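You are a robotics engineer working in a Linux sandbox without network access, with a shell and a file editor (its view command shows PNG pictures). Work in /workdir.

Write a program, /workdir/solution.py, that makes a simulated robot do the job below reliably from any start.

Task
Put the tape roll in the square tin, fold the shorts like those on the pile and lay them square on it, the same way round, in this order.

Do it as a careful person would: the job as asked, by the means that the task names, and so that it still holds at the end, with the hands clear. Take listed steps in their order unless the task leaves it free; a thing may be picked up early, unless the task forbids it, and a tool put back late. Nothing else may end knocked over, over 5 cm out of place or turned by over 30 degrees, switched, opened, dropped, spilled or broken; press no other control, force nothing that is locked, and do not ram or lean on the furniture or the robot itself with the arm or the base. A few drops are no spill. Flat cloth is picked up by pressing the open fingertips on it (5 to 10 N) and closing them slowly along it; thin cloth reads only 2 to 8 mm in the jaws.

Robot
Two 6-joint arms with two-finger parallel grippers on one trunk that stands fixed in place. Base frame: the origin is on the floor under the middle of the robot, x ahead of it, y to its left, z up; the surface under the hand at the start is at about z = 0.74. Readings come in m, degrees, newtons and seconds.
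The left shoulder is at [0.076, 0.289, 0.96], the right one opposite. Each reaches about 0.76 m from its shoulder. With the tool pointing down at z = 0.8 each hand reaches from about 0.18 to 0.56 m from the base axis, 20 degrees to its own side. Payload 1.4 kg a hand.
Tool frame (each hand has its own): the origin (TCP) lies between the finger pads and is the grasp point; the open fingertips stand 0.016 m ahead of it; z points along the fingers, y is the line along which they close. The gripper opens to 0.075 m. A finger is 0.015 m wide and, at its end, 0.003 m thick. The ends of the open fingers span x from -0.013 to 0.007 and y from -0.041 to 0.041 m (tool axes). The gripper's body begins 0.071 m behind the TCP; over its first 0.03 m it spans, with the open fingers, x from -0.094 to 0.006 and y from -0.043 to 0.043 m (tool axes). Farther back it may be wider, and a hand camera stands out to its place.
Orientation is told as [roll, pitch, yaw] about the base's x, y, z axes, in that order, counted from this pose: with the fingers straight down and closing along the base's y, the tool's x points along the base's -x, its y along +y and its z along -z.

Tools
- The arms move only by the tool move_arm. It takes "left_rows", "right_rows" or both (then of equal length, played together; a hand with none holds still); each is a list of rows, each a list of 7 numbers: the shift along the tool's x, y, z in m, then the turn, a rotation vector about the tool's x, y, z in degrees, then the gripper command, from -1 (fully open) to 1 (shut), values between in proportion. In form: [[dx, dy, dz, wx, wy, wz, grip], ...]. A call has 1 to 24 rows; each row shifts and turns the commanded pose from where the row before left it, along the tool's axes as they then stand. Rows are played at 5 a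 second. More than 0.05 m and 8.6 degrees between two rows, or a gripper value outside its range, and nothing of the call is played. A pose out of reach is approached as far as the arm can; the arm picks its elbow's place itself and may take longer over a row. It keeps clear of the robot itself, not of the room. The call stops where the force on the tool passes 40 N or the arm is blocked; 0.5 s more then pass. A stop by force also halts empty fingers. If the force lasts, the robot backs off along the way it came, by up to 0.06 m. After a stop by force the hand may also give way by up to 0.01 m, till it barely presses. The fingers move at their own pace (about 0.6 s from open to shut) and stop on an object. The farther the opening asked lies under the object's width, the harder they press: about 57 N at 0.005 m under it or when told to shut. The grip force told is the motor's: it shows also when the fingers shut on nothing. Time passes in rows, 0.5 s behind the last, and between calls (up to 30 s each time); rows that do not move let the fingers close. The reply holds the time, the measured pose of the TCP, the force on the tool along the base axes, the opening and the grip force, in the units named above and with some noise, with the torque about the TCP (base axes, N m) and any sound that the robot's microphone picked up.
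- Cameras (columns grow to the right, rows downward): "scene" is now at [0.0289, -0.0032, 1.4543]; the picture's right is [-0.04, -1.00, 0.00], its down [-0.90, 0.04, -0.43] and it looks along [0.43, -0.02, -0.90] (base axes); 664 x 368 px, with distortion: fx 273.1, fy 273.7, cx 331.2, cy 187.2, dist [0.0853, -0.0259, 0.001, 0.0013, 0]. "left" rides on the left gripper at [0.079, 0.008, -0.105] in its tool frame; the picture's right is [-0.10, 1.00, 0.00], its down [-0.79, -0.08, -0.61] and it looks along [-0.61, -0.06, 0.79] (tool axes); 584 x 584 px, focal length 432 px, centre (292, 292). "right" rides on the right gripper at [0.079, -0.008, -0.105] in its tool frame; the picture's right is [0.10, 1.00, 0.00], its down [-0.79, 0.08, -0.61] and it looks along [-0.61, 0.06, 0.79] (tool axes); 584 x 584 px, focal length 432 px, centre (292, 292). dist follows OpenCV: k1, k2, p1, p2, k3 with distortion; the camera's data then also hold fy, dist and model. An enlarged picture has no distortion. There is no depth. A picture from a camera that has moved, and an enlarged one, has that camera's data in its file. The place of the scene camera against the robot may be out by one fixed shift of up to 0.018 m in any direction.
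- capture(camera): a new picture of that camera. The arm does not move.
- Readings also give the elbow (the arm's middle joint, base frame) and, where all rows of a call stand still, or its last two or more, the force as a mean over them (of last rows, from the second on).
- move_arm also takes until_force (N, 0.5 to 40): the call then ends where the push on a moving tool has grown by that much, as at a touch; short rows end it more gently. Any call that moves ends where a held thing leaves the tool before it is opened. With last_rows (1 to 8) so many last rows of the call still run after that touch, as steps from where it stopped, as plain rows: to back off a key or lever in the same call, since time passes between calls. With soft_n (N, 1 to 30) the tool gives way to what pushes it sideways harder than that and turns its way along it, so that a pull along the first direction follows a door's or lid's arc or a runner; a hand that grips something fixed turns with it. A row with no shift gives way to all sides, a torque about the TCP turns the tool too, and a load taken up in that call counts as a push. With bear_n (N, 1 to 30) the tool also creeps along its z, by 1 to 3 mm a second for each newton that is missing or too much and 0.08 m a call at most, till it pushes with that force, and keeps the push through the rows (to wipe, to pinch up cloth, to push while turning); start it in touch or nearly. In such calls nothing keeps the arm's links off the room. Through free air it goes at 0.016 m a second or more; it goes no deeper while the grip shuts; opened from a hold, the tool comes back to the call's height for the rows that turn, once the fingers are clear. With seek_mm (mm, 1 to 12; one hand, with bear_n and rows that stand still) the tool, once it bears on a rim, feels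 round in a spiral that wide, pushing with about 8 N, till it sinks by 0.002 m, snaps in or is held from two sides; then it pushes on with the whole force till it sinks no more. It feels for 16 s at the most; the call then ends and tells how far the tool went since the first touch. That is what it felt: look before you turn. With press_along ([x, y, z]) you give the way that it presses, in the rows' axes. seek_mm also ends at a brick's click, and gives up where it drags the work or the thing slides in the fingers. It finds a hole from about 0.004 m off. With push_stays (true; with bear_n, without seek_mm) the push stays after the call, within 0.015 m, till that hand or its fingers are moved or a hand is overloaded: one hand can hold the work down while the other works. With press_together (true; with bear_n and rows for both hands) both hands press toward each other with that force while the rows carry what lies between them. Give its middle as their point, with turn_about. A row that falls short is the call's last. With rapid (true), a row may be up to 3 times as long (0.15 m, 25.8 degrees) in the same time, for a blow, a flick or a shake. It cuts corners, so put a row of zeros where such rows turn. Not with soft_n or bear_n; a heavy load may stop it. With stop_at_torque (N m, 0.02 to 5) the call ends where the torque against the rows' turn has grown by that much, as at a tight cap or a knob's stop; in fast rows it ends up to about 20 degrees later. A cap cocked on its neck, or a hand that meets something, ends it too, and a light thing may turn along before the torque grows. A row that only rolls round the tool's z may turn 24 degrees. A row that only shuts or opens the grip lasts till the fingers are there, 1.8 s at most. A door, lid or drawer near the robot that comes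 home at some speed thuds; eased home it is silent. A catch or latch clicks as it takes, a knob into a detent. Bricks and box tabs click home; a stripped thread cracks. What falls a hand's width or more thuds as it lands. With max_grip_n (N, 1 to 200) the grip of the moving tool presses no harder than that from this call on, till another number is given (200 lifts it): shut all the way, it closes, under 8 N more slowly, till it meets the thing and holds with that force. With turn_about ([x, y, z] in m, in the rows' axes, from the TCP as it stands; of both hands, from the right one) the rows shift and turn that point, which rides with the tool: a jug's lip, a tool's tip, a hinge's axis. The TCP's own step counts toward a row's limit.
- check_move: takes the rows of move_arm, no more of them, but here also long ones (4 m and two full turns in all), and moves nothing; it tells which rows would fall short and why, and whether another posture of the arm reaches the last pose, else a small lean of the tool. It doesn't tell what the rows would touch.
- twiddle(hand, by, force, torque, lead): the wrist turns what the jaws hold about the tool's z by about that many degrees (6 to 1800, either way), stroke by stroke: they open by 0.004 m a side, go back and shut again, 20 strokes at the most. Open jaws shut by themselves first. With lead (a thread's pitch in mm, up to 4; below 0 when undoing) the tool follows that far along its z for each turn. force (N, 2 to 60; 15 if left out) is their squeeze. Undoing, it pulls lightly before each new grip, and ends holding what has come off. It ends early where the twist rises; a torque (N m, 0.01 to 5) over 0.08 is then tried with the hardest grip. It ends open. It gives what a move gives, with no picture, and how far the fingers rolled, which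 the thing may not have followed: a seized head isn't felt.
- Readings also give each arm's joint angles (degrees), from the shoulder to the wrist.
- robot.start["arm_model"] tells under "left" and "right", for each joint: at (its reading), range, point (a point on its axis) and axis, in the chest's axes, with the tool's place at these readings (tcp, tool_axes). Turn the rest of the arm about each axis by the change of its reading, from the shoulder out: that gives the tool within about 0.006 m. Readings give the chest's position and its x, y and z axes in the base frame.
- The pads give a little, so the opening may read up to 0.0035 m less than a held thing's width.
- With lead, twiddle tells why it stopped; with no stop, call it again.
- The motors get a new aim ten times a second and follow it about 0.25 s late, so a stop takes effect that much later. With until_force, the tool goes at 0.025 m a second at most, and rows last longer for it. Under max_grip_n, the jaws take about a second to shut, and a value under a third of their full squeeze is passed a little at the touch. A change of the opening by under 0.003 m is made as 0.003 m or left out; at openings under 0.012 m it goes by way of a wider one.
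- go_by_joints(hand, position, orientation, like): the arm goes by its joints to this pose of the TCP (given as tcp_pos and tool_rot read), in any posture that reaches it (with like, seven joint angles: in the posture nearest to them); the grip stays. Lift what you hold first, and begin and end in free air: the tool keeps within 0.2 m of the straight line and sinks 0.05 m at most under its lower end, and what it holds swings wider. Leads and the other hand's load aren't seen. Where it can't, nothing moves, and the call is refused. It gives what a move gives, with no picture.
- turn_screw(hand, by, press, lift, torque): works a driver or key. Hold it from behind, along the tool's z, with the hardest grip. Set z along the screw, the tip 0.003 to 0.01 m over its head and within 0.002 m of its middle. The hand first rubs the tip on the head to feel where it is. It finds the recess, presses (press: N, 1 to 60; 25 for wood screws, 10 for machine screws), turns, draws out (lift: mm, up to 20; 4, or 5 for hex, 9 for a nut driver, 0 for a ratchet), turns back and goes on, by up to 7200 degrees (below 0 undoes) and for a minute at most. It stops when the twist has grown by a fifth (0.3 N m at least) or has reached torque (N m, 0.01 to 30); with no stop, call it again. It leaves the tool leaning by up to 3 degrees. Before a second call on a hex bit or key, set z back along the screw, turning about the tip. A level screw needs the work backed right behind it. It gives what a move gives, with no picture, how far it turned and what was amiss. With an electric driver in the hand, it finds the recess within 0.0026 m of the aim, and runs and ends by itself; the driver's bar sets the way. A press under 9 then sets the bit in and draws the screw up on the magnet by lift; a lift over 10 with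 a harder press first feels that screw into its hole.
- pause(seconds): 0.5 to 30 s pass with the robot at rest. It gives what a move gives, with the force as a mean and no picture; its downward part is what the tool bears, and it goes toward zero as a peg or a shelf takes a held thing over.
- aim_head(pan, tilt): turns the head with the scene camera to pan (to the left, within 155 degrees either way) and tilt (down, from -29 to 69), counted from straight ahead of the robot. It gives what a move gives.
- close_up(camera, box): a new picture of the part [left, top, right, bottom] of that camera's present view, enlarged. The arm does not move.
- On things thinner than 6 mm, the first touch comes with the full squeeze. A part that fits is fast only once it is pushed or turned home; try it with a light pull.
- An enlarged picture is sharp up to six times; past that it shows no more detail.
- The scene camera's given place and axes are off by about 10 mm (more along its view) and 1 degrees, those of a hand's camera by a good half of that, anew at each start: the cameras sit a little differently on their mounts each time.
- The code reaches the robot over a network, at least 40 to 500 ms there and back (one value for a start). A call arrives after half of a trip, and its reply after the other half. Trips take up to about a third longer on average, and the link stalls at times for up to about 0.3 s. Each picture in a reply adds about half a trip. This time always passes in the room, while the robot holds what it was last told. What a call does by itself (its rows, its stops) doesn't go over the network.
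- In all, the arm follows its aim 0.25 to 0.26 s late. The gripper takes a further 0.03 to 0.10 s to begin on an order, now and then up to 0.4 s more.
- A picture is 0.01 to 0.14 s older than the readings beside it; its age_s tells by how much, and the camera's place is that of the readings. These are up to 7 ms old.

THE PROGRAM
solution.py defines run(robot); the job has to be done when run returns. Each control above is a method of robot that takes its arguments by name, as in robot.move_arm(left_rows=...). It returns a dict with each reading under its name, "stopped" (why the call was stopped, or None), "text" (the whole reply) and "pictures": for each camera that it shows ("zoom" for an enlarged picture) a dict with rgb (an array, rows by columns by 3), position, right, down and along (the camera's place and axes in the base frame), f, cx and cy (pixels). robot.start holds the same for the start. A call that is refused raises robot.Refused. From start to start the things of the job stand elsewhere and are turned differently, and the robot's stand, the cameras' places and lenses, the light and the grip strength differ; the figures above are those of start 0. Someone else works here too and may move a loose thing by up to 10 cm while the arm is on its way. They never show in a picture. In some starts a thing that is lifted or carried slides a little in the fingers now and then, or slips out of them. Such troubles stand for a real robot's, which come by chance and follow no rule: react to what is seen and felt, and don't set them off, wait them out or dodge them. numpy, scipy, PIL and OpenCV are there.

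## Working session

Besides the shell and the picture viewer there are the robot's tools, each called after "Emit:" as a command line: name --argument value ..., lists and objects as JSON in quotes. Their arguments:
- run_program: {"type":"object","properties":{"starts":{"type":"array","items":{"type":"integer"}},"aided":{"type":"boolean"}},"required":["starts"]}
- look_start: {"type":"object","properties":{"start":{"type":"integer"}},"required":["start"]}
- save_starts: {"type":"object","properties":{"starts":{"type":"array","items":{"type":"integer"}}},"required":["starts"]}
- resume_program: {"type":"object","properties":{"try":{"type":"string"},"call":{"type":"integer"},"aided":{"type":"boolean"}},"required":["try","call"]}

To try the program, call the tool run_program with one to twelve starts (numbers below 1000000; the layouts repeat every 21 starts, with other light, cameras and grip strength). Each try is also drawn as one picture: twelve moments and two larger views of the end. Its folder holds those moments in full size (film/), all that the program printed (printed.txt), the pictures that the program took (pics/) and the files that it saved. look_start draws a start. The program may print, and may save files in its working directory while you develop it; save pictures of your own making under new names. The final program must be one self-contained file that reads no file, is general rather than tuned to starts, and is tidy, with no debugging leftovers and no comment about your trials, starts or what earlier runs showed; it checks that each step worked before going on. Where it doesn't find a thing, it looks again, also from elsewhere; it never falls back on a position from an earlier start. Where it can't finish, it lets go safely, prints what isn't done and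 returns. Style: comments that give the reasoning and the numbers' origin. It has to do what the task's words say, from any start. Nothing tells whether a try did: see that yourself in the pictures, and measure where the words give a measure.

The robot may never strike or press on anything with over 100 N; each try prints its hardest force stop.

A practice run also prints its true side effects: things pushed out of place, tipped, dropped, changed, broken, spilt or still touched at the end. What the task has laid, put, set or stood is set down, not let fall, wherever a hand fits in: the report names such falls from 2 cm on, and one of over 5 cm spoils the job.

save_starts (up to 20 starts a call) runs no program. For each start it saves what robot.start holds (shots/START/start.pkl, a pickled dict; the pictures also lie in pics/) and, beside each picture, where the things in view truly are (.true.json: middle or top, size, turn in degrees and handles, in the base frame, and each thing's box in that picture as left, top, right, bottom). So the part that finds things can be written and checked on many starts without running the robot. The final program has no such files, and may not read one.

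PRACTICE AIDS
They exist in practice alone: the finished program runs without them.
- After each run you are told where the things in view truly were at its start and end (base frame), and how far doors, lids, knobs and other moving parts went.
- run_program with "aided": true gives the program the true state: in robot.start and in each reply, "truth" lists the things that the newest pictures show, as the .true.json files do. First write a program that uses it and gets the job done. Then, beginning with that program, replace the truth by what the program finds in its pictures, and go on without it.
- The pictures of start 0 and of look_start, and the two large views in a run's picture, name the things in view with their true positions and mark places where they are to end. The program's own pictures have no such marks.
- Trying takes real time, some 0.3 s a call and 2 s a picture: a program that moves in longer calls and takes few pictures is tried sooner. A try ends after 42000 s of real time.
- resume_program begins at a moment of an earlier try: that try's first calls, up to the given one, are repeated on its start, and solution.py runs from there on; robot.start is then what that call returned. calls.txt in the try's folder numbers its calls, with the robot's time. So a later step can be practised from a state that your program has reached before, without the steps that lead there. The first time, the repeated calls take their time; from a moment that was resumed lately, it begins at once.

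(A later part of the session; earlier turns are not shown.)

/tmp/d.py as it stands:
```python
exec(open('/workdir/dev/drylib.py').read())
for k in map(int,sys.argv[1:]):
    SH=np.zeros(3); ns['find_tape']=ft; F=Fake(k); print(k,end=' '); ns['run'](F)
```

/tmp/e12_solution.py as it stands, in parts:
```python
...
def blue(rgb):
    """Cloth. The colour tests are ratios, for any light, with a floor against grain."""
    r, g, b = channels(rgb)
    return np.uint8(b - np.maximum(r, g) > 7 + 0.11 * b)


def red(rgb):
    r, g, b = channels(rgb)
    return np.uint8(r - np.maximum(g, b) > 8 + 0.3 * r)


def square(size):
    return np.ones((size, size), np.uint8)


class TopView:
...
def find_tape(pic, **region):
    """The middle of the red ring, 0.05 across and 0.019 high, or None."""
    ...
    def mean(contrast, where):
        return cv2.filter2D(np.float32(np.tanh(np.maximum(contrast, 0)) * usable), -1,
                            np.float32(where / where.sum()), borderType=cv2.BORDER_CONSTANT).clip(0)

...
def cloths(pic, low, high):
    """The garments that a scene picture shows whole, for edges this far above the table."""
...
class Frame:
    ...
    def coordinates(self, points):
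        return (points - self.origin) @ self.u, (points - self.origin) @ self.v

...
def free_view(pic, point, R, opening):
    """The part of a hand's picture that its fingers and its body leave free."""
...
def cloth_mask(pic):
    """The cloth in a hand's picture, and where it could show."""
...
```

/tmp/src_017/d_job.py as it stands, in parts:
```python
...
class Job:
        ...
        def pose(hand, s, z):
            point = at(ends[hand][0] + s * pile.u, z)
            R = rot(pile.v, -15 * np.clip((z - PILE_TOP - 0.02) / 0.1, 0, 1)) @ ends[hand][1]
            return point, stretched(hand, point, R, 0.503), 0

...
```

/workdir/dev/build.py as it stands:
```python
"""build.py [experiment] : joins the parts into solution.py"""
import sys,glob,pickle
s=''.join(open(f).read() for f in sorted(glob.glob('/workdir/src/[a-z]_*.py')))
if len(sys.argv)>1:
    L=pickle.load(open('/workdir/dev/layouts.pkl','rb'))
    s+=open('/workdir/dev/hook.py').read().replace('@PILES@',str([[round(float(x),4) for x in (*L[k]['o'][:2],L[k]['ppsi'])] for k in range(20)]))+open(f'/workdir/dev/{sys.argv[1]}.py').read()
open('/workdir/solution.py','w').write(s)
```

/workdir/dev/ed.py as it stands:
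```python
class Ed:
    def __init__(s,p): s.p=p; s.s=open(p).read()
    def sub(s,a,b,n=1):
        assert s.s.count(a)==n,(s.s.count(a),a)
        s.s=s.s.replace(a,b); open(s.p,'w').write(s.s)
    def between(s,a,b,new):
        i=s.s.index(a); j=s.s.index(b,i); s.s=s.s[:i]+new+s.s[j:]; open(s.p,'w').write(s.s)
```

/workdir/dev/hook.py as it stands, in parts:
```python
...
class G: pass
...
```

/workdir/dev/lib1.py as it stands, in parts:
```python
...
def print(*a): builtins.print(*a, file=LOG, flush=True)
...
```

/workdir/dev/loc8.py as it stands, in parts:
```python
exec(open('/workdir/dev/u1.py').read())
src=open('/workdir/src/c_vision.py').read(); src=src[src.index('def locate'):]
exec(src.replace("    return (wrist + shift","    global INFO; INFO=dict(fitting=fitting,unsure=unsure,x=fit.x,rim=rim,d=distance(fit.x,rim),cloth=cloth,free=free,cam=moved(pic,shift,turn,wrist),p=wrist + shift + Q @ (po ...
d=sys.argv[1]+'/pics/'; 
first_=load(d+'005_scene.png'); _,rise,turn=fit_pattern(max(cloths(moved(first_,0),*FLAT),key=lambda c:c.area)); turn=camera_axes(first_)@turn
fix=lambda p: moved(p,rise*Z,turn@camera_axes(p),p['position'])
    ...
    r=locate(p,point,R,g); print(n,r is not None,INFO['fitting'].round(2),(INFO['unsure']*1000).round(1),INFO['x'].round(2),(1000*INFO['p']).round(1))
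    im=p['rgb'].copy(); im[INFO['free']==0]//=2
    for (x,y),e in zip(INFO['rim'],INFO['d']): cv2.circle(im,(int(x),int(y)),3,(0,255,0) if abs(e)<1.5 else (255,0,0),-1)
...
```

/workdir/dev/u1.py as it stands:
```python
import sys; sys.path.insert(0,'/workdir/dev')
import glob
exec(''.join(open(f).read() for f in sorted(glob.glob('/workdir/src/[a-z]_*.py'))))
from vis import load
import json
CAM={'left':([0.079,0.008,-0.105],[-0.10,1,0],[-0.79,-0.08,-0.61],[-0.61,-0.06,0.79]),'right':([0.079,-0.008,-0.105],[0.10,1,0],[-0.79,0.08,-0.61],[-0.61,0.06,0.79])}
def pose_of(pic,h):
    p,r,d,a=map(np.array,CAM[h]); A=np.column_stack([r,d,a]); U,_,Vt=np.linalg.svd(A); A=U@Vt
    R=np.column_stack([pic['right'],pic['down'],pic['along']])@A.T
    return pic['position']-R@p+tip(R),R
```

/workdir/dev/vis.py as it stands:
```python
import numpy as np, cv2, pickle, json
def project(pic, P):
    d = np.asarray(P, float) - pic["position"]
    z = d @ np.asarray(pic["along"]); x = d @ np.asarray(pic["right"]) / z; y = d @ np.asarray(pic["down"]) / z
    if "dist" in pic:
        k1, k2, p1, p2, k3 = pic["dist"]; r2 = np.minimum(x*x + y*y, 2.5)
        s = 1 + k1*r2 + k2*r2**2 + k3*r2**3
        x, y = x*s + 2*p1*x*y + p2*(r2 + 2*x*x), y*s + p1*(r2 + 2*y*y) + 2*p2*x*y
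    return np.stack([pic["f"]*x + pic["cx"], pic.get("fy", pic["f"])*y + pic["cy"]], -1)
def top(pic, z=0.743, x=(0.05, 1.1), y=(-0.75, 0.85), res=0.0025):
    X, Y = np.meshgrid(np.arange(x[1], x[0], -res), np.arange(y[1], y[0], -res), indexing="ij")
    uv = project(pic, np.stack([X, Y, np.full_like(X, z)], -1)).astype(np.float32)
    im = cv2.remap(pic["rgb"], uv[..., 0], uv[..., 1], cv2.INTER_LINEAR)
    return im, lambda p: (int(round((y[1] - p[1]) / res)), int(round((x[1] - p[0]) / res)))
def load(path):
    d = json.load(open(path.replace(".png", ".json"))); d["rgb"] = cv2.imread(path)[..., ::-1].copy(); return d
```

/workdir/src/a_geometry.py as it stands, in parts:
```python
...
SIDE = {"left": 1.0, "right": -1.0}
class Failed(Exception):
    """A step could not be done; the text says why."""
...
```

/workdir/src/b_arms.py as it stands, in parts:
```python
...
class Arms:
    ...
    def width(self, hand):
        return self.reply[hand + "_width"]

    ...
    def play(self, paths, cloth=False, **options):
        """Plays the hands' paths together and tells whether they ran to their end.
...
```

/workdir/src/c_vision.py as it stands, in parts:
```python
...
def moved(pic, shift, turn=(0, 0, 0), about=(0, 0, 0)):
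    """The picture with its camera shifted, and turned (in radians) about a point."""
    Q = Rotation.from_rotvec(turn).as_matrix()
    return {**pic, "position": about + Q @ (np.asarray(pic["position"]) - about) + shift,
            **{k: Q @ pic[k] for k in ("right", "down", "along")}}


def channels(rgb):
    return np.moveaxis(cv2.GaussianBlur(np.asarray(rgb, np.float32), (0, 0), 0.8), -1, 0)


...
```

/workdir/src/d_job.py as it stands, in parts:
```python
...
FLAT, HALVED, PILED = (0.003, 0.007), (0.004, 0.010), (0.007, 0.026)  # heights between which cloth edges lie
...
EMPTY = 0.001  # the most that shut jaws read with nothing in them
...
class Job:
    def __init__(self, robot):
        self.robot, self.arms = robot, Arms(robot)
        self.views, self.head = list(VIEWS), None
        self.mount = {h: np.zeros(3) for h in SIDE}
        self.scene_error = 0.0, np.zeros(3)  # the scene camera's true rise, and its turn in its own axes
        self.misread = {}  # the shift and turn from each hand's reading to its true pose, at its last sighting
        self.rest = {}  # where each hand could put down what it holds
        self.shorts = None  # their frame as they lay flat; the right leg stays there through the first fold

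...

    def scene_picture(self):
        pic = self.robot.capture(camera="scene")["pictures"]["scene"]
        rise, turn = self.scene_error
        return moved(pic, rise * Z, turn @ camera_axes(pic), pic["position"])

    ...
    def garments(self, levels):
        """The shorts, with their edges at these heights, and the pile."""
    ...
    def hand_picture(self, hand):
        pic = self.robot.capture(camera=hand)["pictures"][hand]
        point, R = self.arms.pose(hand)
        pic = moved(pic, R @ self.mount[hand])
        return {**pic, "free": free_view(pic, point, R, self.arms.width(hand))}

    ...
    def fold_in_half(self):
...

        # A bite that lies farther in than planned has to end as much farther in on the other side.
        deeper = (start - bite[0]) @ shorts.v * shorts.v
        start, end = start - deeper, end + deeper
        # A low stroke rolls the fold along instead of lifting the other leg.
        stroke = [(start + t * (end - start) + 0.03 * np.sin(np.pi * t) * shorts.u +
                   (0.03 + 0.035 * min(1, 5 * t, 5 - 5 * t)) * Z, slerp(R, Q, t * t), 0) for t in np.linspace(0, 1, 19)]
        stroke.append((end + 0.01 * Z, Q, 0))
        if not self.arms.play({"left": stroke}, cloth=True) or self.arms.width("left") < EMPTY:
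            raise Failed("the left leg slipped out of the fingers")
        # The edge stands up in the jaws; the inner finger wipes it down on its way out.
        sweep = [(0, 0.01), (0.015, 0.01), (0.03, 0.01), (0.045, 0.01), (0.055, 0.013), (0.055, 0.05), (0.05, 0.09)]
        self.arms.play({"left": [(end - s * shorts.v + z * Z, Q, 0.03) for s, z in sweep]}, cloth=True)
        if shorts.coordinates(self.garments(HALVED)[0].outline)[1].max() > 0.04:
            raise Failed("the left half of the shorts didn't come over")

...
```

```bash
cd /workdir && cat > /tmp/wb.py <<'EOF'
exec(open('/workdir/dev/u1.py').read())
np.set_printoptions(suppress=True,linewidth=200,precision=3)
for h in ('left','right','scene'):
    rows=[]
    for d in sorted(glob.glob('runs/09[1-5]_start*')+glob.glob('runs/10[38]_start*')):
        fs=sorted(glob.glob(f'{d}/pics/*_{h}.png')); T=[]
        if len(fs)<3: continue
        im=cv2.imread(fs[0])[...,::-1].astype(float); H,W=im.shape[:2]
        g=np.median(im[-H//10:,W//3:-W//3],axis=(0,1)); g=im[-H//10:,W//3:-W//3].mean((0,1))
        px=im.reshape(-1,3); b=px[px[:,1]>=np.percentile(px[:,1],90)].mean(0)
        for f in fs[1:]:
            im=cv2.imread(f)[...,::-1].astype(float)
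            top=(im[:250] if h!='scene' else im[120:250,150:500]).reshape(-1,3); top=top[(top[:,0]>top[:,2]*0.9)&(top[:,1]>90)&(top.max(1)<245)]
            if len(top)>5000: t=top.mean(0); T.append([t[0]/t[1],t[2]/t[1]])
        if T: rows.append((d[5:],g[0]/g[1],g[2]/g[1],b[0]/b[1],b[2]/b[1],*np.median(T,0),g[1]))
    A=np.array([r[1:] for r in rows]); print(h,len(A),'table',A[:,4:6].mean(0),A[:,4:6].std(0),A[:,4:6].min(0),A[:,4:6].max(0),'grey',A[:,:2].mean(0),A[:,6].min(),A[:,6].max())
    for n,B in (('grey',A[:,4:6]/A[:,:2]),('bright',A[:,4:6]/A[:,2:4])): print('  ',n,B.mean(0),B.std(0),B.min(0),B.max(0))
print(len(glob.glob('shots/*')))
R=[]
for f in glob.glob('runs/*/pics/000_*.png')+glob.glob('shots/*/pics/*.png'):
    im=cv2.imread(f)[...,::-1].astype(float); H,W=im.shape[:2]; g=im[-H//10:,W//3:-W//3].mean((0,1)); R.append((round(g[0]/g[2],3),f))
R=sorted(dict(R).items()); print(len(R),R[:6],R[-6:])
EOF
python /tmp/wb.py
```

```text
left 83 table [0.999 0.88 ] [0.049 0.032] [0.902 0.741] [1.271 0.946] grey [0.96  0.955] 29.79704476314646 145.03963494132987
   grey [1.043 0.922] [0.045 0.021] [0.935 0.88 ] [1.134 0.966]
   bright [0.984 1.004] [0.025 0.012] [0.913 0.974] [1.013 1.032]
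right 84 table [1.013 0.882] [0.038 0.033] [0.926 0.806] [1.129 0.955] grey [0.96  0.945] 34.45962624945676 93.13585397653195
   grey [1.057 0.934] [0.045 0.021] [0.979 0.896] [1.164 0.974]
   bright [0.994 1.   ] [0.01  0.013] [0.959 0.967] [1.011 1.04 ]
scene 84 table [1.017 0.876] [0.035 0.034] [0.861 0.802] [1.092 0.952] grey [0.997 0.978] 50.56793445028739 115.46178305001834
   grey [1.02  0.897] [0.012 0.019] [0.982 0.861] [1.057 0.954]
   bright [1.018 0.915] [0.009 0.019] [0.989 0.881] [1.035 0.991]
20
297 [(np.float64(0.742), 'runs/094_start392/pics/000_scene.png'), (np.float64(0.782), 'runs/090_start335/pics/000_left.png'), (np.float64(0.792), 'runs/108_start427/pics/000_left.png'), (np.float64(0.81), 'runs/029_start152/pics/000_left.png'), (np.float64(0.812), 'runs/095_start398/pics/000_right.png'), (np.float64(0.819), 'shots/10/pics/000_scene.png')] [(np.float64(1.226), 'runs/092_start377/pics/000_right.png'), (np.float64(1.234), 'runs/031_start191/pics/000_right.png'), (np.float64(1.247), 'runs/068_start290/pics/000_right.png'), (np.float64(1.248), 'runs/030_start171/pics/000_scene.png'), (np.float64(1.301), 'runs/091_start347/pics/000_right.png'), (np.float64(1.518), 'runs/108_start432/pics/000_left.png')]
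```

```bash
cd /workdir && cat > /tmp/e.py <<'EOF'
exec(open('dev/ed.py').read())
e=Ed('src/c_vision.py')
e.sub('''def channels(rgb):
''','''def white_balance(rgb, tint):
    """The gains that take out a camera's colour cast, given the true tint of the brightest tenth of its picture."""
    pixels = np.reshape(rgb, (-1, 3))
    bright = pixels[pixels[:, 1] >= np.percentile(pixels[:, 1], 90)].mean(axis=0)
    return np.clip(bright[1] / bright * tint, 0.7, 1.4)


def channels(rgb):
''')
e=Ed('src/d_job.py')
e.sub('''        self.mount = {h''','''        # At the start, the head sees nothing brighter than the white arms, and the hands than the beige table.
        self.gains = {camera: white_balance(pic["rgb"], (1, 1, 0.88 if camera in SIDE else 0.96))
                      for camera, pic in robot.start["pictures"].items()}
        self.mount = {h''')
e.sub('''    def scene_picture(self):
        pic = self.robot.capture(camera="scene")["pictures"]["scene"]
''','''    def capture(self, camera):
        pic = self.robot.capture(camera=camera)["pictures"][camera]
        return {**pic, "rgb": pic["rgb"] * self.gains.get(camera, 1)}

    def scene_picture(self):
        pic = self.capture("scene")
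''')
e.sub('''        pic = self.robot.capture(camera=hand)["pictures"][hand]
        point, R = self.arms.pose(hand)
        pic = moved(pic, R @ self.mount[hand])
''','''        point, R = self.arms.pose(hand)
        pic = moved(self.capture(hand), R @ self.mount[hand])
''')
e=Ed('dev/loc8.py')
e.sub("d=sys.argv[1]+'/pics/'; \n","""d=sys.argv[1]+'/pics/'; load0=load
GA={c:white_balance(load0(d+f'000_{c}.png')['rgb'],(1,1,0.88 if c in SIDE else 0.96)) for c in ('left','right','scene')}; print(GA)
def load(f): p=load0(f); return {**p,'rgb':p['rgb']*GA[f[:-4].split('_')[-1]]}
""")
e.sub("im=p['rgb'].copy()","im=np.uint8(p['rgb'].clip(0,255)).copy()")
EOF
python /tmp/e.py; python dev/loc8.py runs/108_start432 038 059 077 082 086 090 093 097
```

```text
{'left': array([0.7896728 , 1.        , 1.16618574]), 'right': array([0.9338781 , 1.        , 1.04401161]), 'scene': array([0.98558176, 1.        , 1.0144412 ])}
rise 0.005212315388280492 turn [ 0.6039051  -0.64636604  0.37540962]
mount [ 0.0041981  -0.000154    0.00478067]
077 True 0.99 [2.9 1.7 1.5] [ 0.07  0.07  0.14 -0.24 -0.07  0.37] [ 3.7 -0.3  2.2]
082 True 0.98 [2.6 2.2 1.5] [-0.13 -0.06  0.04 -0.21 -0.29  0.43] [ 1.9 -2.5  1.4]
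086 True 0.97 [2.9 1.6 1.3] [ 0.06  0.16  0.55 -0.13 -0.2   0.56] [5.6 2.6 5.6]
090 True 0.99 [3.  3.5 2.4] [-0.3  -0.02  0.63 -0.01 -0.39  0.84] [1.3 0.4 6. ]
093 True 0.98 [3.6 2.3 1.6] [-0.09  0.03  0.73 -0.   -0.35  0.72] [4.5 1.3 6.8]
097 True 1.0 [4.6 2.3 1.3] [ 0.02  0.03  0.78  0.02 -0.29  0.65] [5.9 1.3 7.1]
```

View /workdir/m0.png

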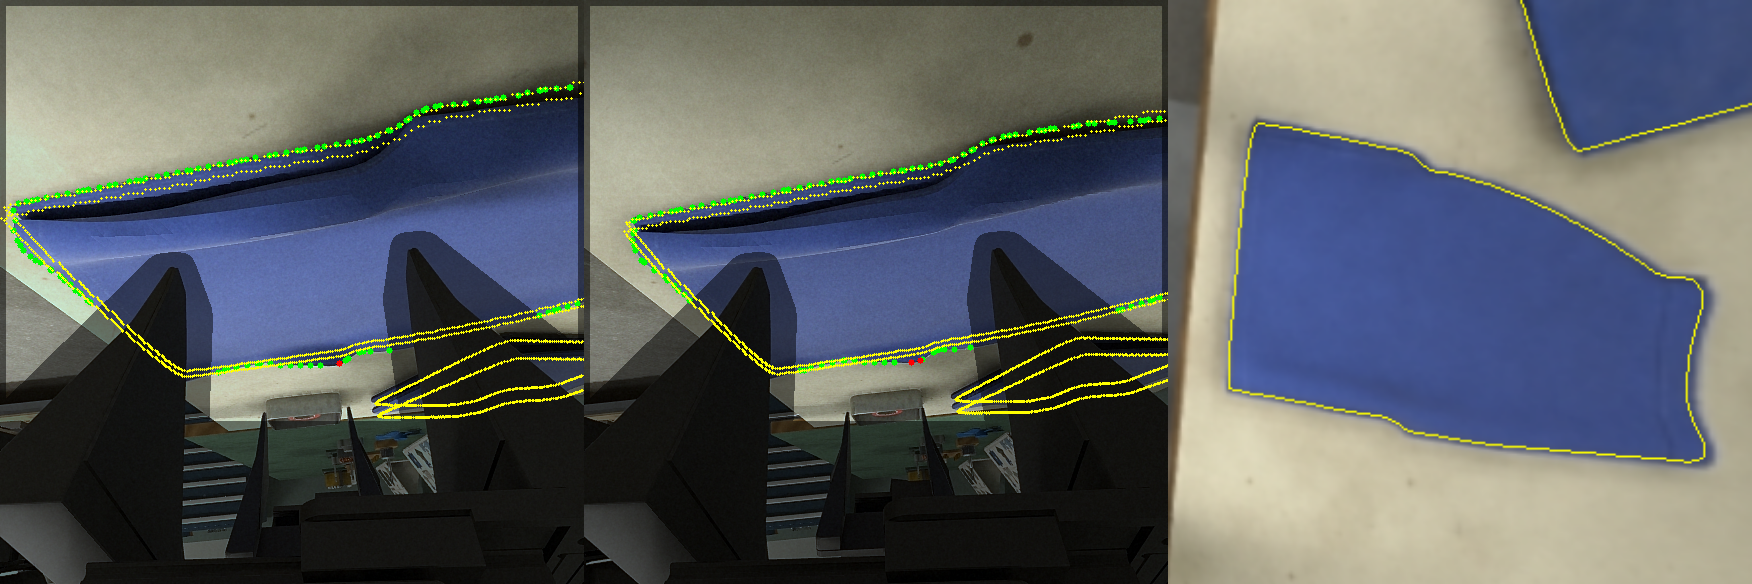

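```bash
cd /workdir && cat > /tmp/e.py <<'EOF'
exec(open('dev/ed.py').read())
e=Ed('src/d_job.py')
e.sub('''        return {**pic, "rgb": pic["rgb"] * self.gains.get(camera, 1)}
''','''        return {**pic, "rgb": np.minimum(pic["rgb"] * self.gains.get(camera, 1), 255)}  # glare mustn't turn blue
''')
e.sub('''        if not self.arms.play({"left": stroke}, cloth=True) or self.arms.width("left") < EMPTY:
            raise Failed("the left leg slipped out of the fingers")
''','''        if not self.arms.play({"left": stroke}, cloth=True):
            raise Failed("an arm is blocked")
''')
e.sub('''        if shorts.coordinates(self.garments(HALVED)[0].outline)[1].max() > 0.04:
''','''        # An edge that slips out on its way down does no harm, so the picture decides rather than the jaws.
        if shorts.coordinates(self.garments(HALVED)[0].outline)[1].max() > 0.04:
''')
EOF
python /tmp/e.py; python dev/build.py; cat > /tmp/wb2.py <<'EOF'
exec(open('/workdir/dev/u1.py').read())
def one(d):
    cv2.setNumThreads(1); out=[]
    for c in ('left','right','scene'):
        fs=sorted(glob.glob(f'{d}/pics/*_{c}.png')); G=white_balance(load(fs[0])['rgb'],(1,1,0.88 if c in SIDE else 0.96))
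        for f in fs[1:]:
            p=moved(load(f),0); q={**p,'rgb':np.minimum(p['rgb']*G,255)}
            if c in SIDE:
                p['free']=q['free']=free_view(p,*pose_of(p,c),0.075)&free_view(p,*pose_of(p,c),0.0)
                (a,fa),(b,fb)=cloth_mask(p),cloth_mask(q); m=fa&fb
                out.append((c,f,int((a&~b&m).sum()),int((b&~a&m).sum()),int(red(p['rgb']).sum()),int(red(q['rgb']).sum()),G.round(2).tolist()))
            else:
                a,b=[sorted(c.area for c in cloths(x,*FLAT)) for x in (p,q)]; ta,tb=find_tape(p),find_tape(q)
                out.append((c,f,len(a)-len(b),round(sum(b)-sum(a),4),ta is None,tb is None,G.round(2).tolist()))
    return out
from multiprocessing import Pool
R=sum(Pool(2).map(one,sorted(glob.glob('runs/09[3-5]_start*')+glob.glob('runs/10[38]_start*'))),[])
H=[r for r in R if r[0]!='scene']; S=[r for r in R if r[0]=='scene']; print(len(H),len(S))
for k in (2,3):
    print('lost' if k==2 else 'gained'); [print(' ',r) for r in sorted((r for r in H if '432' not in r[1]),key=lambda r:-r[k])[:6]]
print('red'); [print(' ',r) for r in sorted(H,key=lambda r:-abs(r[4]-r[5]))[:5]]
print('scene'); [print(' ',r) for r in S if r[2] or r[4]!=r[5]]; [print(' ',r) for r in sorted(S,key=lambda r:-abs(r[3]))[:3]]
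EOF
time python /tmp/wb2.py
```

```text
1211 485
lost
  ('left', 'runs/095_start335/pics/075_left.png', 1370, 1, 0, 0, [1.12, 1.0, 0.94])
  ('left', 'runs/108_start436/pics/081_left.png', 1332, 0, 10, 15, [1.02, 1.0, 0.98])
  ('right', 'runs/094_start398/pics/093_right.png', 1120, 0, 0, 0, [1.07, 1.0, 0.91])
  ('right', 'runs/095_start335/pics/085_right.png', 1002, 0, 0, 0, [1.06, 1.0, 0.94])
  ('right', 'runs/095_start398/pics/090_right.png', 898, 0, 0, 0, [1.07, 1.0, 0.91])
  ('right', 'runs/103_start424/pics/091_right.png', 797, 0, 0, 0, [1.0, 1.0, 0.95])
gained
  ('left', 'runs/103_start416/pics/072_left.png', 0, 3671, 22, 1, [0.92, 1.0, 1.04])
  ('left', 'runs/108_start426/pics/080_left.png', 0, 3484, 10, 5, [0.95, 1.0, 1.08])
  ('right', 'runs/093_start396/pics/094_right.png', 0, 3440, 0, 0, [0.93, 1.0, 1.09])
  ('right', 'runs/103_start414/pics/088_right.png', 0, 2743, 0, 0, [0.92, 1.0, 1.07])
  ('left', 'runs/093_start396/pics/085_left.png', 0, 2311, 4, 0, [0.97, 1.0, 1.09])
  ('left', 'runs/108_start431/pics/077_left.png', 0, 2233, 0, 3, [1.03, 1.0, 1.04])
red
  ('left', 'runs/108_start432/pics/077_left.png', 0, 9780, 602, 3, [0.79, 1.0, 1.17])
  ('left', 'runs/108_start432/pics/167_left.png', 0, 10453, 582, 10, [0.79, 1.0, 1.17])
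  ('left', 'runs/108_start432/pics/097_left.png', 0, 4809, 629, 66, [0.79, 1.0, 1.17])
  ('left', 'runs/108_start432/pics/124_left.png', 0, 10424, 553, 0, [0.79, 1.0, 1.17])
  ('left', 'runs/108_start432/pics/129_left.png', 0, 8084, 553, 4, [0.79, 1.0, 1.17])
scene
  ('scene', 'runs/094_start392/pics/005_scene.png', 0, -0.0055, False, False, [1.19, 1.0, 0.9])
  ('scene', 'runs/094_start392/pics/039_scene.png', 0, -0.0055, False, False, [1.19, 1.0, 0.9])
  ('scene', 'runs/094_start392/pics/040_scene.png', 0, -0.0055, False, False, [1.19, 1.0, 0.9])
real	2m3.636s
user	3m11.086s
sys	0m33.889s
```

```bash
cd /workdir && cat > /tmp/st.py <<'EOF'
exec(open('/workdir/dev/u1.py').read())
np.set_printoptions(suppress=True,linewidth=200,precision=2)
seen={}
for f in glob.glob('runs/*/pics/000_*.png'):
    key=(f.split('start')[1].split('/')[0],f[:-4].split('_')[-1]); 
    if key in seen or not glob.glob(f.split('pics')[0]+'pics/00[3-9]*'): continue
    im=cv2.imread(f).astype(np.float32); g=im[...,1]; m=(blue(im[...,::-1])>0); m=cv2.erode(np.uint8(m),square(9))>0
    if m.sum()<100: continue
    n=(im[...,0]-g); n=(n-cv2.GaussianBlur(n,(0,0),2))[m]
    seen[key]=(np.percentile(g,92),1.48*np.median(abs(n)))
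for c in ('scene','left','right'):
    A=np.array([v for k,v in seen.items() if k[1]==c]); print(c,len(A),'bright',np.percentile(A[:,0],[0,2,10,50,90,98,100]),'grain',np.percentile(A[:,1],[0,10,50,90,98,100]))
EOF
python /tmp/st.py
```

```text
scene 275 bright [139.   151.48 159.   182.   207.   226.   255.  ] grain [0.63 0.7  0.94 1.37 1.54 1.62]
left 275 bright [118.   130.   140.   162.   190.   210.08 229.  ] grain [0.58 0.65 0.86 1.4  1.57 1.58]
right 271 bright [118.  126.2 141.  163.  190.  206.6 254. ] grain [0.58 0.64 0.91 1.47 2.11 4.76]
```

```bash
cd /workdir && cat >> /tmp/st.py <<'EOF'
for k,v in sorted(seen.items(),key=lambda kv:-kv[1][0])[:8]+sorted(seen.items(),key=lambda kv:-kv[1][1])[:5]+sorted(seen.items(),key=lambda kv:kv[1][0])[:3]: print(k,np.round(v,1),glob.glob(f'runs/*_start{k[0]}'))
EOF
python /tmp/st.py | tail -16
```

```text
('14', 'scene') [255.    0.8] ['runs/013_start14', 'runs/014_start14']
('428', 'right') [254.    4.8] ['runs/108_start428']
('351', 'scene') [252.    1.3] ['runs/091_start351']
('285', 'scene') [244.    0.7] ['runs/068_start285']
('328', 'scene') [233.   1.] ['runs/085_start328']
('204', 'left') [229.    0.9] ['runs/034_start204', 'runs/031_start204']
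('370', 'left') [228.    0.8] ['runs/092_start370']
('137', 'scene') [227.    1.4] ['runs/022_start137']
('428', 'right') [254.    4.8] ['runs/108_start428']
('124', 'right') [164.    3.7] ['runs/021_start124']
('343', 'right') [173.    2.7] ['runs/086_start343']
('313', 'right') [178.    2.4] ['runs/078_start313']
('187', 'right') [170.    2.2] ['runs/030_start187', 'runs/032_start187', 'runs/033_start187']
('387', 'left') [118.   1.] ['runs/102_start387', 'runs/095_start387', 'runs/094_start387']
('1', 'right') [118.    0.7] ['runs/007_start1', 'runs/009_start1', 'runs/008_start1', 'runs/012_start1', 'runs/006_start1']
('106', 'right') [118.    1.1] ['runs/021_start106']
```

```bash
cd /workdir && python - <<'EOF'
import cv2,numpy as np,glob
a=[cv2.resize(cv2.imread(f),(332,332)) for f in sorted(glob.glob('runs/108_start428/pics/*_right.png'))[1:9]]
b=[cv2.imread(sorted(glob.glob(f'runs/{r}/pics/*_scene.png'))[1]) for r in ('014_start14','091_start351')]
cv2.imwrite('m0.png',np.vstack([np.hstack(a[:4]),np.hstack(a[4:]),np.hstack(b)]))
EOF
```

```text
(no output)
```

View /workdir/m0.png

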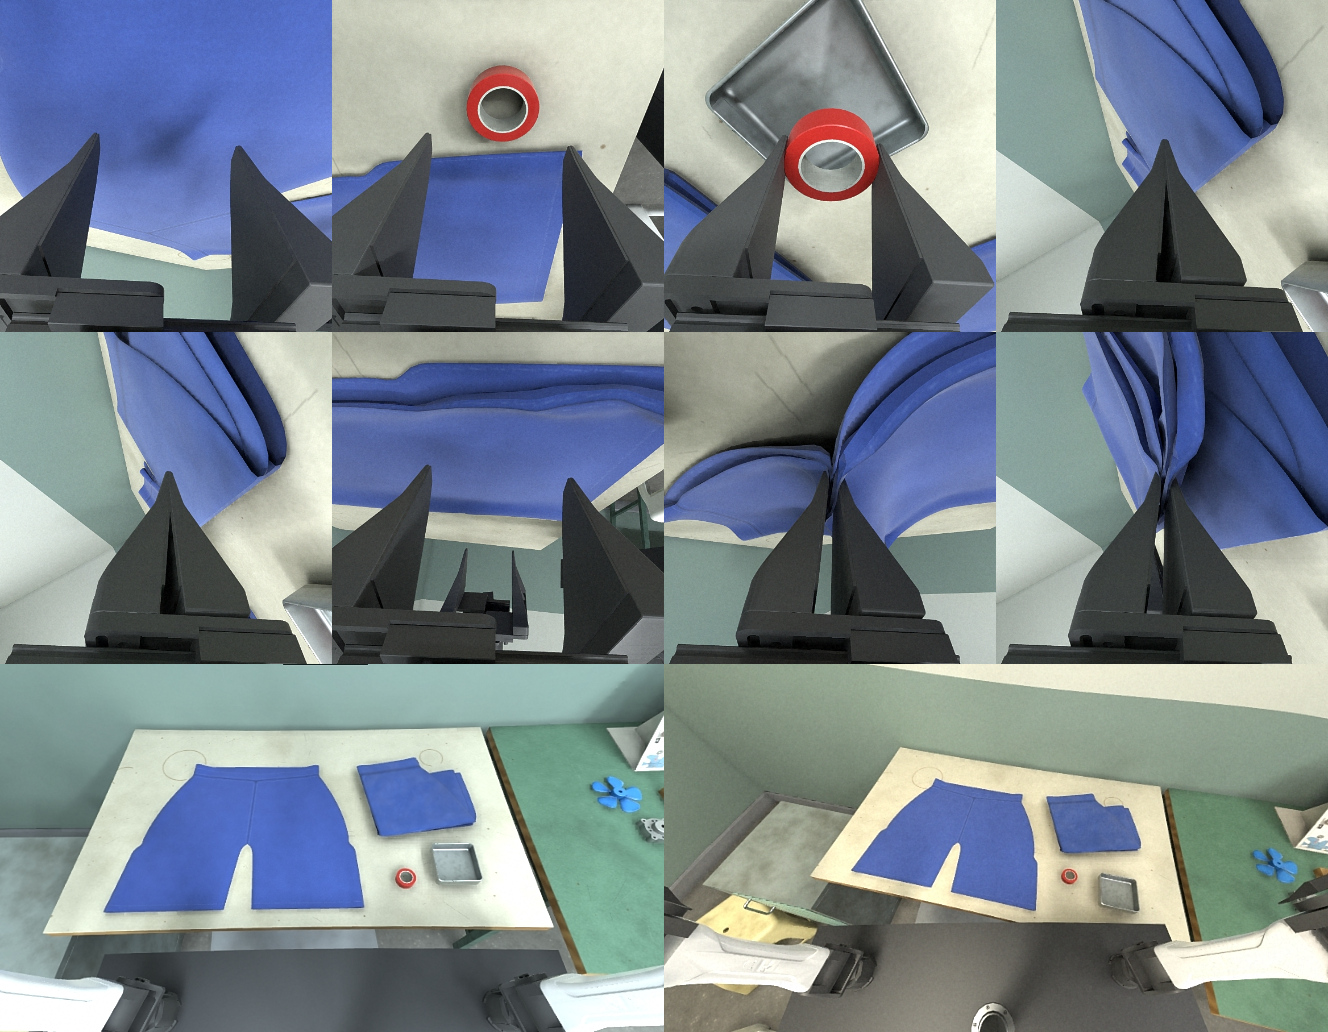

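```bash
cd /workdir && cat > /tmp/e.py <<'EOF'
exec(open('dev/ed.py').read())
e=Ed('src/c_vision.py')
e.sub('''    pixels = np.reshape(rgb, (-1, 3))
''','''    pixels = rgb[rgb.max(axis=-1) < 250]  # glare has no colour
''')
EOF
python /tmp/e.py; python dev/build.py; python dev/final.py 108 425 426 435 >/dev/null; python dev/piles.py 108 -1 4 0.001
```

```text
(no output)
```

View /workdir/m1.png

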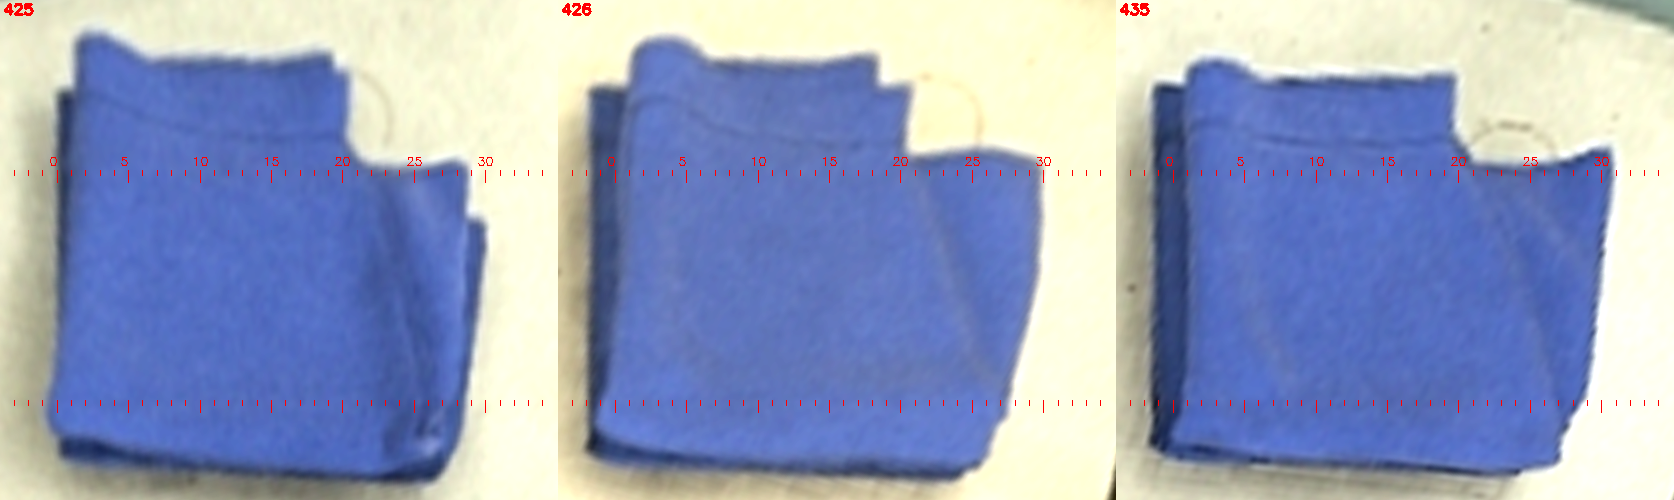

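```bash
cd /workdir && awk 'length>120' solution.py | wc -l; grep -n "class Fake" -A12 dev/drylib.py | head -30; python /tmp/d.py 0 7 2>&1 | tail -3
```

```text
0
10:class Fake:
11-    class Refused(Exception): pass
12-    def __init__(s,k):
13-        s.start=pickle.load(open(f'shots/{k}/start.pkl','rb')); s.start['truth']=json.load(open(f'shots/{k}/pics/000_scene.true.json'))['things']
14-        s.start['pictures']['scene']=pickle.load(open(f'runs/013_start{k}/data.pkl','rb'))['park','scene']['pic'] if k>7 else pickle.load(open(f'runs/003_start{k+21}/views.pkl','rb'))['scene']['pictures']['scene']
15-        s.r=dict(s.start,right_finger_force=30); s.t=0; s.n=0; s.bad=[]; s.gaps={}
16-        s.P={h:(np.array(s.r[h+'_tcp_pos']),Rot.from_euler('xyz',s.r[h+'_tool_rot'],degrees=True).as_matrix()@ns['DOWN']) for h in ('left','right')}
17-    def move_arm(s,left_rows=None,right_rows=None,rapid=False,**kw):
18-        k=3 if rapid else 1; s.r=dict(s.r); s.n+=1; tr={h:[s.P[h]]*24 for h in s.P}
19-        for h,rows in (('left',left_rows),('right',right_rows)):
20-            if not rows: continue
21-            assert len(rows)<=24; p,R=s.P[h]
22-            for i,r in enumerate(rows):
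0 7 
```

```bash
cd /workdir && cp -r src old/src_110
```

```text
(no output)
```

Emit:
run_program --starts '[437,438,439,440,441,442,443,444,445,446,447,448]'

```text
start 437: the program ran to its end; ended at 154 s after 83 calls; force stops 0; side effects: none; picture: runs/110_start437/film.png
truly, at the start (base frame, m): tape roll middle [0.328, -0.203, 0.749], turned -157.0 degrees; tin top [0.268, -0.323, 0.744], turned -99.0 degrees; blue work shorts middle [0.478, 0.21, 0.743], its own corners (two of the hem, then the upper outer ends) [[0.293, 0.561, 0.747], [0.193, -0.065, 0.746], [0.685, -0.024, 0.747], [0.747, 0.365, 0.751]], the middle of its top edge [0.717, 0.172, 0.742], 100% lying open; square tin middle [0.268, -0.323, 0.755], turned -99.0 degrees; folded work shorts middle [0.573, -0.285, 0.764], turned -89.0 degrees; folded work shorts middle [0.569, -0.292, 0.748], turned -92.0 degrees
truly, at the end (base frame, m): tape roll middle [0.271, -0.325, 0.753], turned -171.0 degrees; tin top [0.268, -0.323, 0.744], turned -99.0 degrees; blue work shorts middle [0.554, -0.267, 0.781], its own corners (two of the hem, then the upper outer ends) [[0.621, -0.44, 0.773], [0.63, -0.444, 0.782], [0.709, -0.33, 0.775], [0.685, -0.333, 0.79]], the middle of its top edge [0.703, -0.148, 0.796], 31% lying open; square tin middle [0.268, -0.323, 0.755], turned -99.0 degrees; front end shield middle [0.28, -0.882, 0.754], turned -99.0 degrees

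start 438: the program ran to its end; ended at 133 s after 87 calls; force stops 0; side effects: none; picture: runs/110_start438/film.png
truly, at the start (base frame, m): tape roll middle [0.376, -0.219, 0.749], turned -78.0 degrees; tin top [0.332, -0.359, 0.744], turned -91.0 degrees; blue work shorts middle [0.466, 0.198, 0.743], its own corners (two of the hem, then the upper outer ends) [[0.235, 0.52, 0.747], [0.222, -0.114, 0.746], [0.704, -0.005, 0.747], [0.711, 0.388, 0.751]], the middle of its top edge [0.708, 0.193, 0.742], 100% lying open; square tin middle [0.332, -0.359, 0.755], turned -91.0 degrees; folded work shorts middle [0.629, -0.282, 0.764], turned -83.0 degrees; folded work shorts middle [0.625, -0.29, 0.748], turned -85.0 degrees
truly, at the end (base frame, m): tape roll middle [0.333, -0.362, 0.753], turned -62.0 degrees; tin top [0.332, -0.359, 0.744], turned -91.0 degrees; blue work shorts middle [0.604, -0.269, 0.781], its own corners (two of the hem, then the upper outer ends) [[0.697, -0.431, 0.775], [0.714, -0.427, 0.785], [0.768, -0.278, 0.775], [0.742, -0.307, 0.782]], the middle of its top edge [0.715, -0.116, 0.798], 32% lying open; square tin middle [0.332, -0.359, 0.755], turned -91.0 degrees

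start 439: the program ran to its end; ended at 158 s after 104 calls; force stops 0; side effects: none; picture: runs/110_start439/film.png
truly, at the start (base frame, m): tape roll middle [0.459, -0.12, 0.749], turned 123.0 degrees; tin top [0.455, -0.255, 0.744], turned -85.0 degrees; blue work shorts middle [0.532, 0.313, 0.743], its own corners (two of the hem, then the upper outer ends) [[0.268, 0.609, 0.747], [0.321, -0.023, 0.746], [0.789, 0.135, 0.747], [0.756, 0.527, 0.751]], the middle of its top edge [0.773, 0.333, 0.742], 100% lying open; square tin middle [0.455, -0.255, 0.755], turned -85.0 degrees
truly, at the end (base frame, m): tape roll middle [0.456, -0.261, 0.753], turned 108.0 degrees; tin top [0.455, -0.255, 0.744], turned -85.0 degrees; blue work shorts middle [0.754, -0.083, 0.782], its own corners (two of the hem, then the upper outer ends) [[0.794, -0.272, 0.774], [0.851, -0.252, 0.782], [0.913, -0.135, 0.778], [0.895, -0.122, 0.795]], the middle of its top edge [0.893, 0.061, 0.781], 33% lying open

start 440: the program ran to its end; ended at 121 s after 83 calls; force stops 0; side effects: none; picture: runs/110_start440/film.png
truly, at the start (base frame, m): tape roll middle [0.303, -0.216, 0.749], turned -4.0 degrees; tin top [0.279, -0.384, 0.744], turned -95.0 degrees; blue work shorts middle [0.449, 0.164, 0.743], its own corners (two of the hem, then the upper outer ends) [[0.238, 0.5, 0.747], [0.185, -0.132, 0.746], [0.673, -0.054, 0.747], [0.705, 0.338, 0.751]], the middle of its top edge [0.69, 0.144, 0.742], 100% lying open; square tin middle [0.279, -0.384, 0.755], turned -95.0 degrees; folded work shorts middle [0.55, -0.309, 0.764], turned -92.0 degrees; folded work shorts middle [0.542, -0.321, 0.748], turned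 -94.0 degrees
truly, at the end (base frame, m): tape roll middle [0.281, -0.389, 0.753], turned -67.0 degrees; tin top [0.279, -0.384, 0.744], turned -95.0 degrees; blue work shorts middle [0.532, -0.299, 0.781], its own corners (two of the hem, then the upper outer ends) [[0.596, -0.472, 0.768], [0.6, -0.472, 0.784], [0.701, -0.337, 0.775], [0.668, -0.355, 0.784]], the middle of its top edge [0.674, -0.167, 0.798], 32% lying open; square tin middle [0.279, -0.384, 0.755], turned -95.0 degrees

start 441: the program ran to its end; ended at 159 s after 98 calls; force stops 0; side effects: none; picture: runs/110_start441/film.png
truly, at the start (base frame, m): tape roll middle [0.384, -0.188, 0.749], turned -75.0 degrees; tin top [0.383, -0.368, 0.744], turned -93.0 degrees; blue work shorts middle [0.534, 0.186, 0.743], its own corners (two of the hem, then the upper outer ends) [[0.312, 0.514, 0.747], [0.281, -0.119, 0.746], [0.765, -0.025, 0.747], [0.784, 0.368, 0.751]], the middle of its top edge [0.776, 0.174, 0.742], 100% lying open; square tin middle [0.383, -0.368, 0.755], turned -93.0 degrees
truly, at the end (base frame, m): tape roll middle [0.385, -0.372, 0.753], turned -145.0 degrees; tin top [0.383, -0.368, 0.744], turned -93.0 degrees; blue work shorts middle [0.664, -0.297, 0.782], its own corners (two of the hem, then the upper outer ends) [[0.731, -0.453, 0.773], [0.747, -0.482, 0.771], [0.823, -0.33, 0.773], [0.805, -0.334, 0.789]], the middle of its top edge [0.793, -0.146, 0.792], 32% lying open; square tin middle [0.383, -0.368, 0.755], turned -93.0 degrees

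start 442: the program ran to its end; ended at 162 s after 83 calls; force stops 0; side effects: none; picture: runs/110_start442/film.png
truly, at the start (base frame, m): tape roll middle [0.308, -0.116, 0.749], turned 5.0 degrees; tin top [0.36, -0.309, 0.744], turned -92.0 degrees; blue work shorts middle [0.507, 0.245, 0.743], its own corners (two of the hem, then the upper outer ends) [[0.283, 0.572, 0.747], [0.256, -0.061, 0.746], [0.74, 0.037, 0.747], [0.756, 0.429, 0.751]], the middle of its top edge [0.749, 0.235, 0.742], 100% lying open; square tin middle [0.36, -0.309, 0.755], turned -92.0 degrees; folded work shorts middle [0.621, -0.229, 0.764], turned -90.0 degrees; folded work shorts middle [0.614, -0.242, 0.748], turned -93.0 degrees
truly, at the end (base frame, m): tape roll middle [0.363, -0.311, 0.753], turned -3.0 degrees; tin top [0.36, -0.309, 0.744], turned -92.0 degrees; blue work shorts middle [0.603, -0.21, 0.781], its own corners (two of the hem, then the upper outer ends) [[0.675, -0.374, 0.773], [0.692, -0.373, 0.787], [0.755, -0.269, 0.776], [0.736, -0.271, 0.79]], the middle of its top edge [0.746, -0.084, 0.794], 31% lying open; square tin middle [0.36, -0.309, 0.755], turned -92.0 degrees

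start 443: the program ran to its end; ended at 154 s after 88 calls; force stops 0; side effects: none; picture: runs/110_start443/film.png
truly, at the start (base frame, m): tape roll middle [0.365, -0.108, 0.749], turned -81.0 degrees; tin top [0.263, -0.305, 0.744], turned -103.0 degrees; blue work shorts middle [0.507, 0.214, 0.743], its own corners (two of the hem, then the upper outer ends) [[0.345, 0.576, 0.747], [0.205, -0.043, 0.746], [0.699, -0.033, 0.747], [0.785, 0.351, 0.751]], the middle of its top edge [0.743, 0.161, 0.742], 100% lying open; square tin middle [0.263, -0.305, 0.755], turned -103.0 degrees; folded work shorts middle [0.55, -0.284, 0.764], turned -90.0 degrees; folded work shorts middle [0.546, -0.289, 0.748], turned -93.0 degrees
truly, at the end (base frame, m): tape roll middle [0.261, -0.303, 0.753], turned -113.0 degrees; tin top [0.263, -0.305, 0.744], turned -103.0 degrees; blue work shorts middle [0.532, -0.272, 0.781], its own corners (two of the hem, then the upper outer ends) [[0.598, -0.43, 0.773], [0.619, -0.444, 0.791], [0.688, -0.334, 0.777], [0.661, -0.333, 0.793]], the middle of its top edge [0.678, -0.147, 0.791], 32% lying open; front end shield middle [0.24, -0.864, 0.754], turned -103.0 degrees; square tin middle [0.263, -0.305, 0.755], turned -103.0 degrees; blue fan middle [0.375, -0.856, 0.748], turned -103.0 degrees

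start 444: the program ran to its end; ended at 129 s after 83 calls; force stops 0; side effects: none; picture: runs/110_start444/film.png
truly, at the start (base frame, m): tape roll middle [0.3, -0.24, 0.749], turned 80.0 degrees; tin top [0.298, -0.38, 0.744], turned -93.0 degrees; blue work shorts middle [0.451, 0.173, 0.743], its own corners (two of the hem, then the upper outer ends) [[0.231, 0.503, 0.747], [0.197, -0.131, 0.746], [0.682, -0.038, 0.747], [0.703, 0.354, 0.751]], the middle of its top edge [0.693, 0.16, 0.742], 100% lying open; square tin middle [0.298, -0.38, 0.755], turned -93.0 degrees; folded work shorts middle [0.597, -0.317, 0.764], turned -87.0 degrees; folded work shorts middle [0.592, -0.326, 0.748], turned -89.0 degrees
truly, at the end (base frame, m): tape roll middle [0.3, -0.383, 0.753], turned 86.0 degrees; tin top [0.298, -0.38, 0.744], turned -93.0 degrees; blue work shorts middle [0.575, -0.302, 0.781], its own corners (two of the hem, then the upper outer ends) [[0.654, -0.463, 0.774], [0.664, -0.478, 0.79], [0.738, -0.333, 0.777], [0.712, -0.342, 0.791]], the middle of its top edge [0.7, -0.152, 0.793], 31% lying open; square tin middle [0.298, -0.38, 0.755], turned -93.0 degrees

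start 445: the program ran to its end; ended at 143 s after 93 calls; force stops 0; side effects: none; picture: runs/110_start445/film.png
truly, at the start (base frame, m): tape roll middle [0.391, -0.119, 0.749], turned 75.0 degrees; tin top [0.367, -0.285, 0.744], turned -93.0 degrees; blue work shorts middle [0.524, 0.266, 0.743], its own corners (two of the hem, then the upper outer ends) [[0.306, 0.597, 0.747], [0.267, -0.036, 0.746], [0.753, 0.053, 0.747], [0.777, 0.446, 0.751]], the middle of its top edge [0.766, 0.251, 0.742], 100% lying open; square tin middle [0.367, -0.285, 0.755], turned -93.0 degrees; folded work shorts middle [0.665, -0.221, 0.764], turned -102.0 degrees; folded work shorts middle [0.658, -0.224, 0.748], turned -104.0 degrees
truly, at the end (base frame, m): tape roll middle [0.367, -0.288, 0.753], turned 86.0 degrees; tin top [0.367, -0.285, 0.744], turned -93.0 degrees; blue work shorts middle [0.653, -0.204, 0.781], its own corners (two of the hem, then the upper outer ends) [[0.683, -0.385, 0.772], [0.703, -0.392, 0.782], [0.802, -0.286, 0.774], [0.78, -0.282, 0.79]], the middle of its top edge [0.82, -0.096, 0.791], 32% lying open

start 446: the program ran to its end; ended at 134 s after 88 calls; force stops 0; side effects: none; picture: runs/110_start446/film.png
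truly, at the start (base frame, m): tape roll middle [0.34, -0.171, 0.749], turned -3.0 degrees; tin top [0.303, -0.283, 0.744], turned -93.0 degrees; blue work shorts middle [0.451, 0.271, 0.743], its own corners (two of the hem, then the upper outer ends) [[0.228, 0.599, 0.747], [0.199, -0.035, 0.746], [0.683, 0.062, 0.747], [0.701, 0.454, 0.751]], the middle of its top edge [0.693, 0.26, 0.742], 100% lying open; square tin middle [0.303, -0.283, 0.755], turned -93.0 degrees; folded work shorts middle [0.58, -0.226, 0.764], turned -104.0 degrees; folded work shorts middle [0.576, -0.228, 0.748], turned -107.0 degrees
truly, at the end (base frame, m): tape roll middle [0.3, -0.28, 0.753], turned -49.0 degrees; tin top [0.303, -0.283, 0.744], turned -93.0 degrees; blue work shorts middle [0.57, -0.203, 0.781], its own corners (two of the hem, then the upper outer ends) [[0.59, -0.379, 0.774], [0.612, -0.39, 0.784], [0.714, -0.296, 0.776], [0.684, -0.294, 0.791]], the middle of its top edge [0.745, -0.114, 0.795], 32% lying open; front end shield middle [0.378, -0.837, 0.754], turned -93.0 degrees; square tin middle [0.303, -0.283, 0.755], turned -93.0 degrees

start 447: the program ran to its end; ended at 168 s after 94 calls; force stops 0; side effects: none; picture: runs/110_start447/film.png
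truly, at the start (base frame, m): tape roll middle [0.341, -0.273, 0.749], turned 86.0 degrees; tin top [0.435, -0.395, 0.744], turned -88.0 degrees; blue work shorts middle [0.534, 0.17, 0.743], its own corners (two of the hem, then the upper outer ends) [[0.283, 0.477, 0.747], [0.31, -0.157, 0.746], [0.784, -0.018, 0.747], [0.767, 0.375, 0.751]], the middle of its top edge [0.776, 0.18, 0.742], 100% lying open; square tin middle [0.435, -0.395, 0.755], turned -88.0 degrees
truly, at the end (base frame, m): tape roll middle [0.439, -0.389, 0.753], turned 70.0 degrees; tin top [0.435, -0.394, 0.744], turned -88.0 degrees; blue work shorts middle [0.65, -0.304, 0.781], its own corners (two of the hem, then the upper outer ends) [[0.754, -0.468, 0.774], [0.774, -0.455, 0.776], [0.823, -0.279, 0.775], [0.805, -0.29, 0.788]], the middle of its top edge [0.736, -0.121, 0.796], 33% lying open; square tin middle [0.435, -0.394, 0.755], turned -88.0 degrees

start 448: the program ran to its end; ended at 158 s after 102 calls; force stops 0; side effects: none; picture: runs/110_start448/film.png
truly, at the start (base frame, m): tape roll middle [0.437, -0.116, 0.749], turned -74.0 degrees; blue work shorts middle [0.512, 0.333, 0.743], its own corners (two of the hem, then the upper outer ends) [[0.22, 0.602, 0.747], [0.334, -0.022, 0.746], [0.785, 0.181, 0.747], [0.713, 0.568, 0.751]], the middle of its top edge [0.749, 0.376, 0.742], 100% lying open; square tin middle [0.491, -0.24, 0.755], turned -80.0 degrees
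truly, at the end (base frame, m): tape roll middle [0.491, -0.245, 0.753], turned -137.0 degrees; tin top [0.491, -0.24, 0.744], turned -80.0 degrees; blue work shorts middle [0.699, -0.112, 0.781], its own corners (two of the hem, then the upper outer ends) [[0.792, -0.278, 0.775], [0.81, -0.269, 0.786], [0.866, -0.136, 0.777], [0.845, -0.138, 0.791]], the middle of its top edge [0.82, 0.049, 0.791], 32% lying open
```

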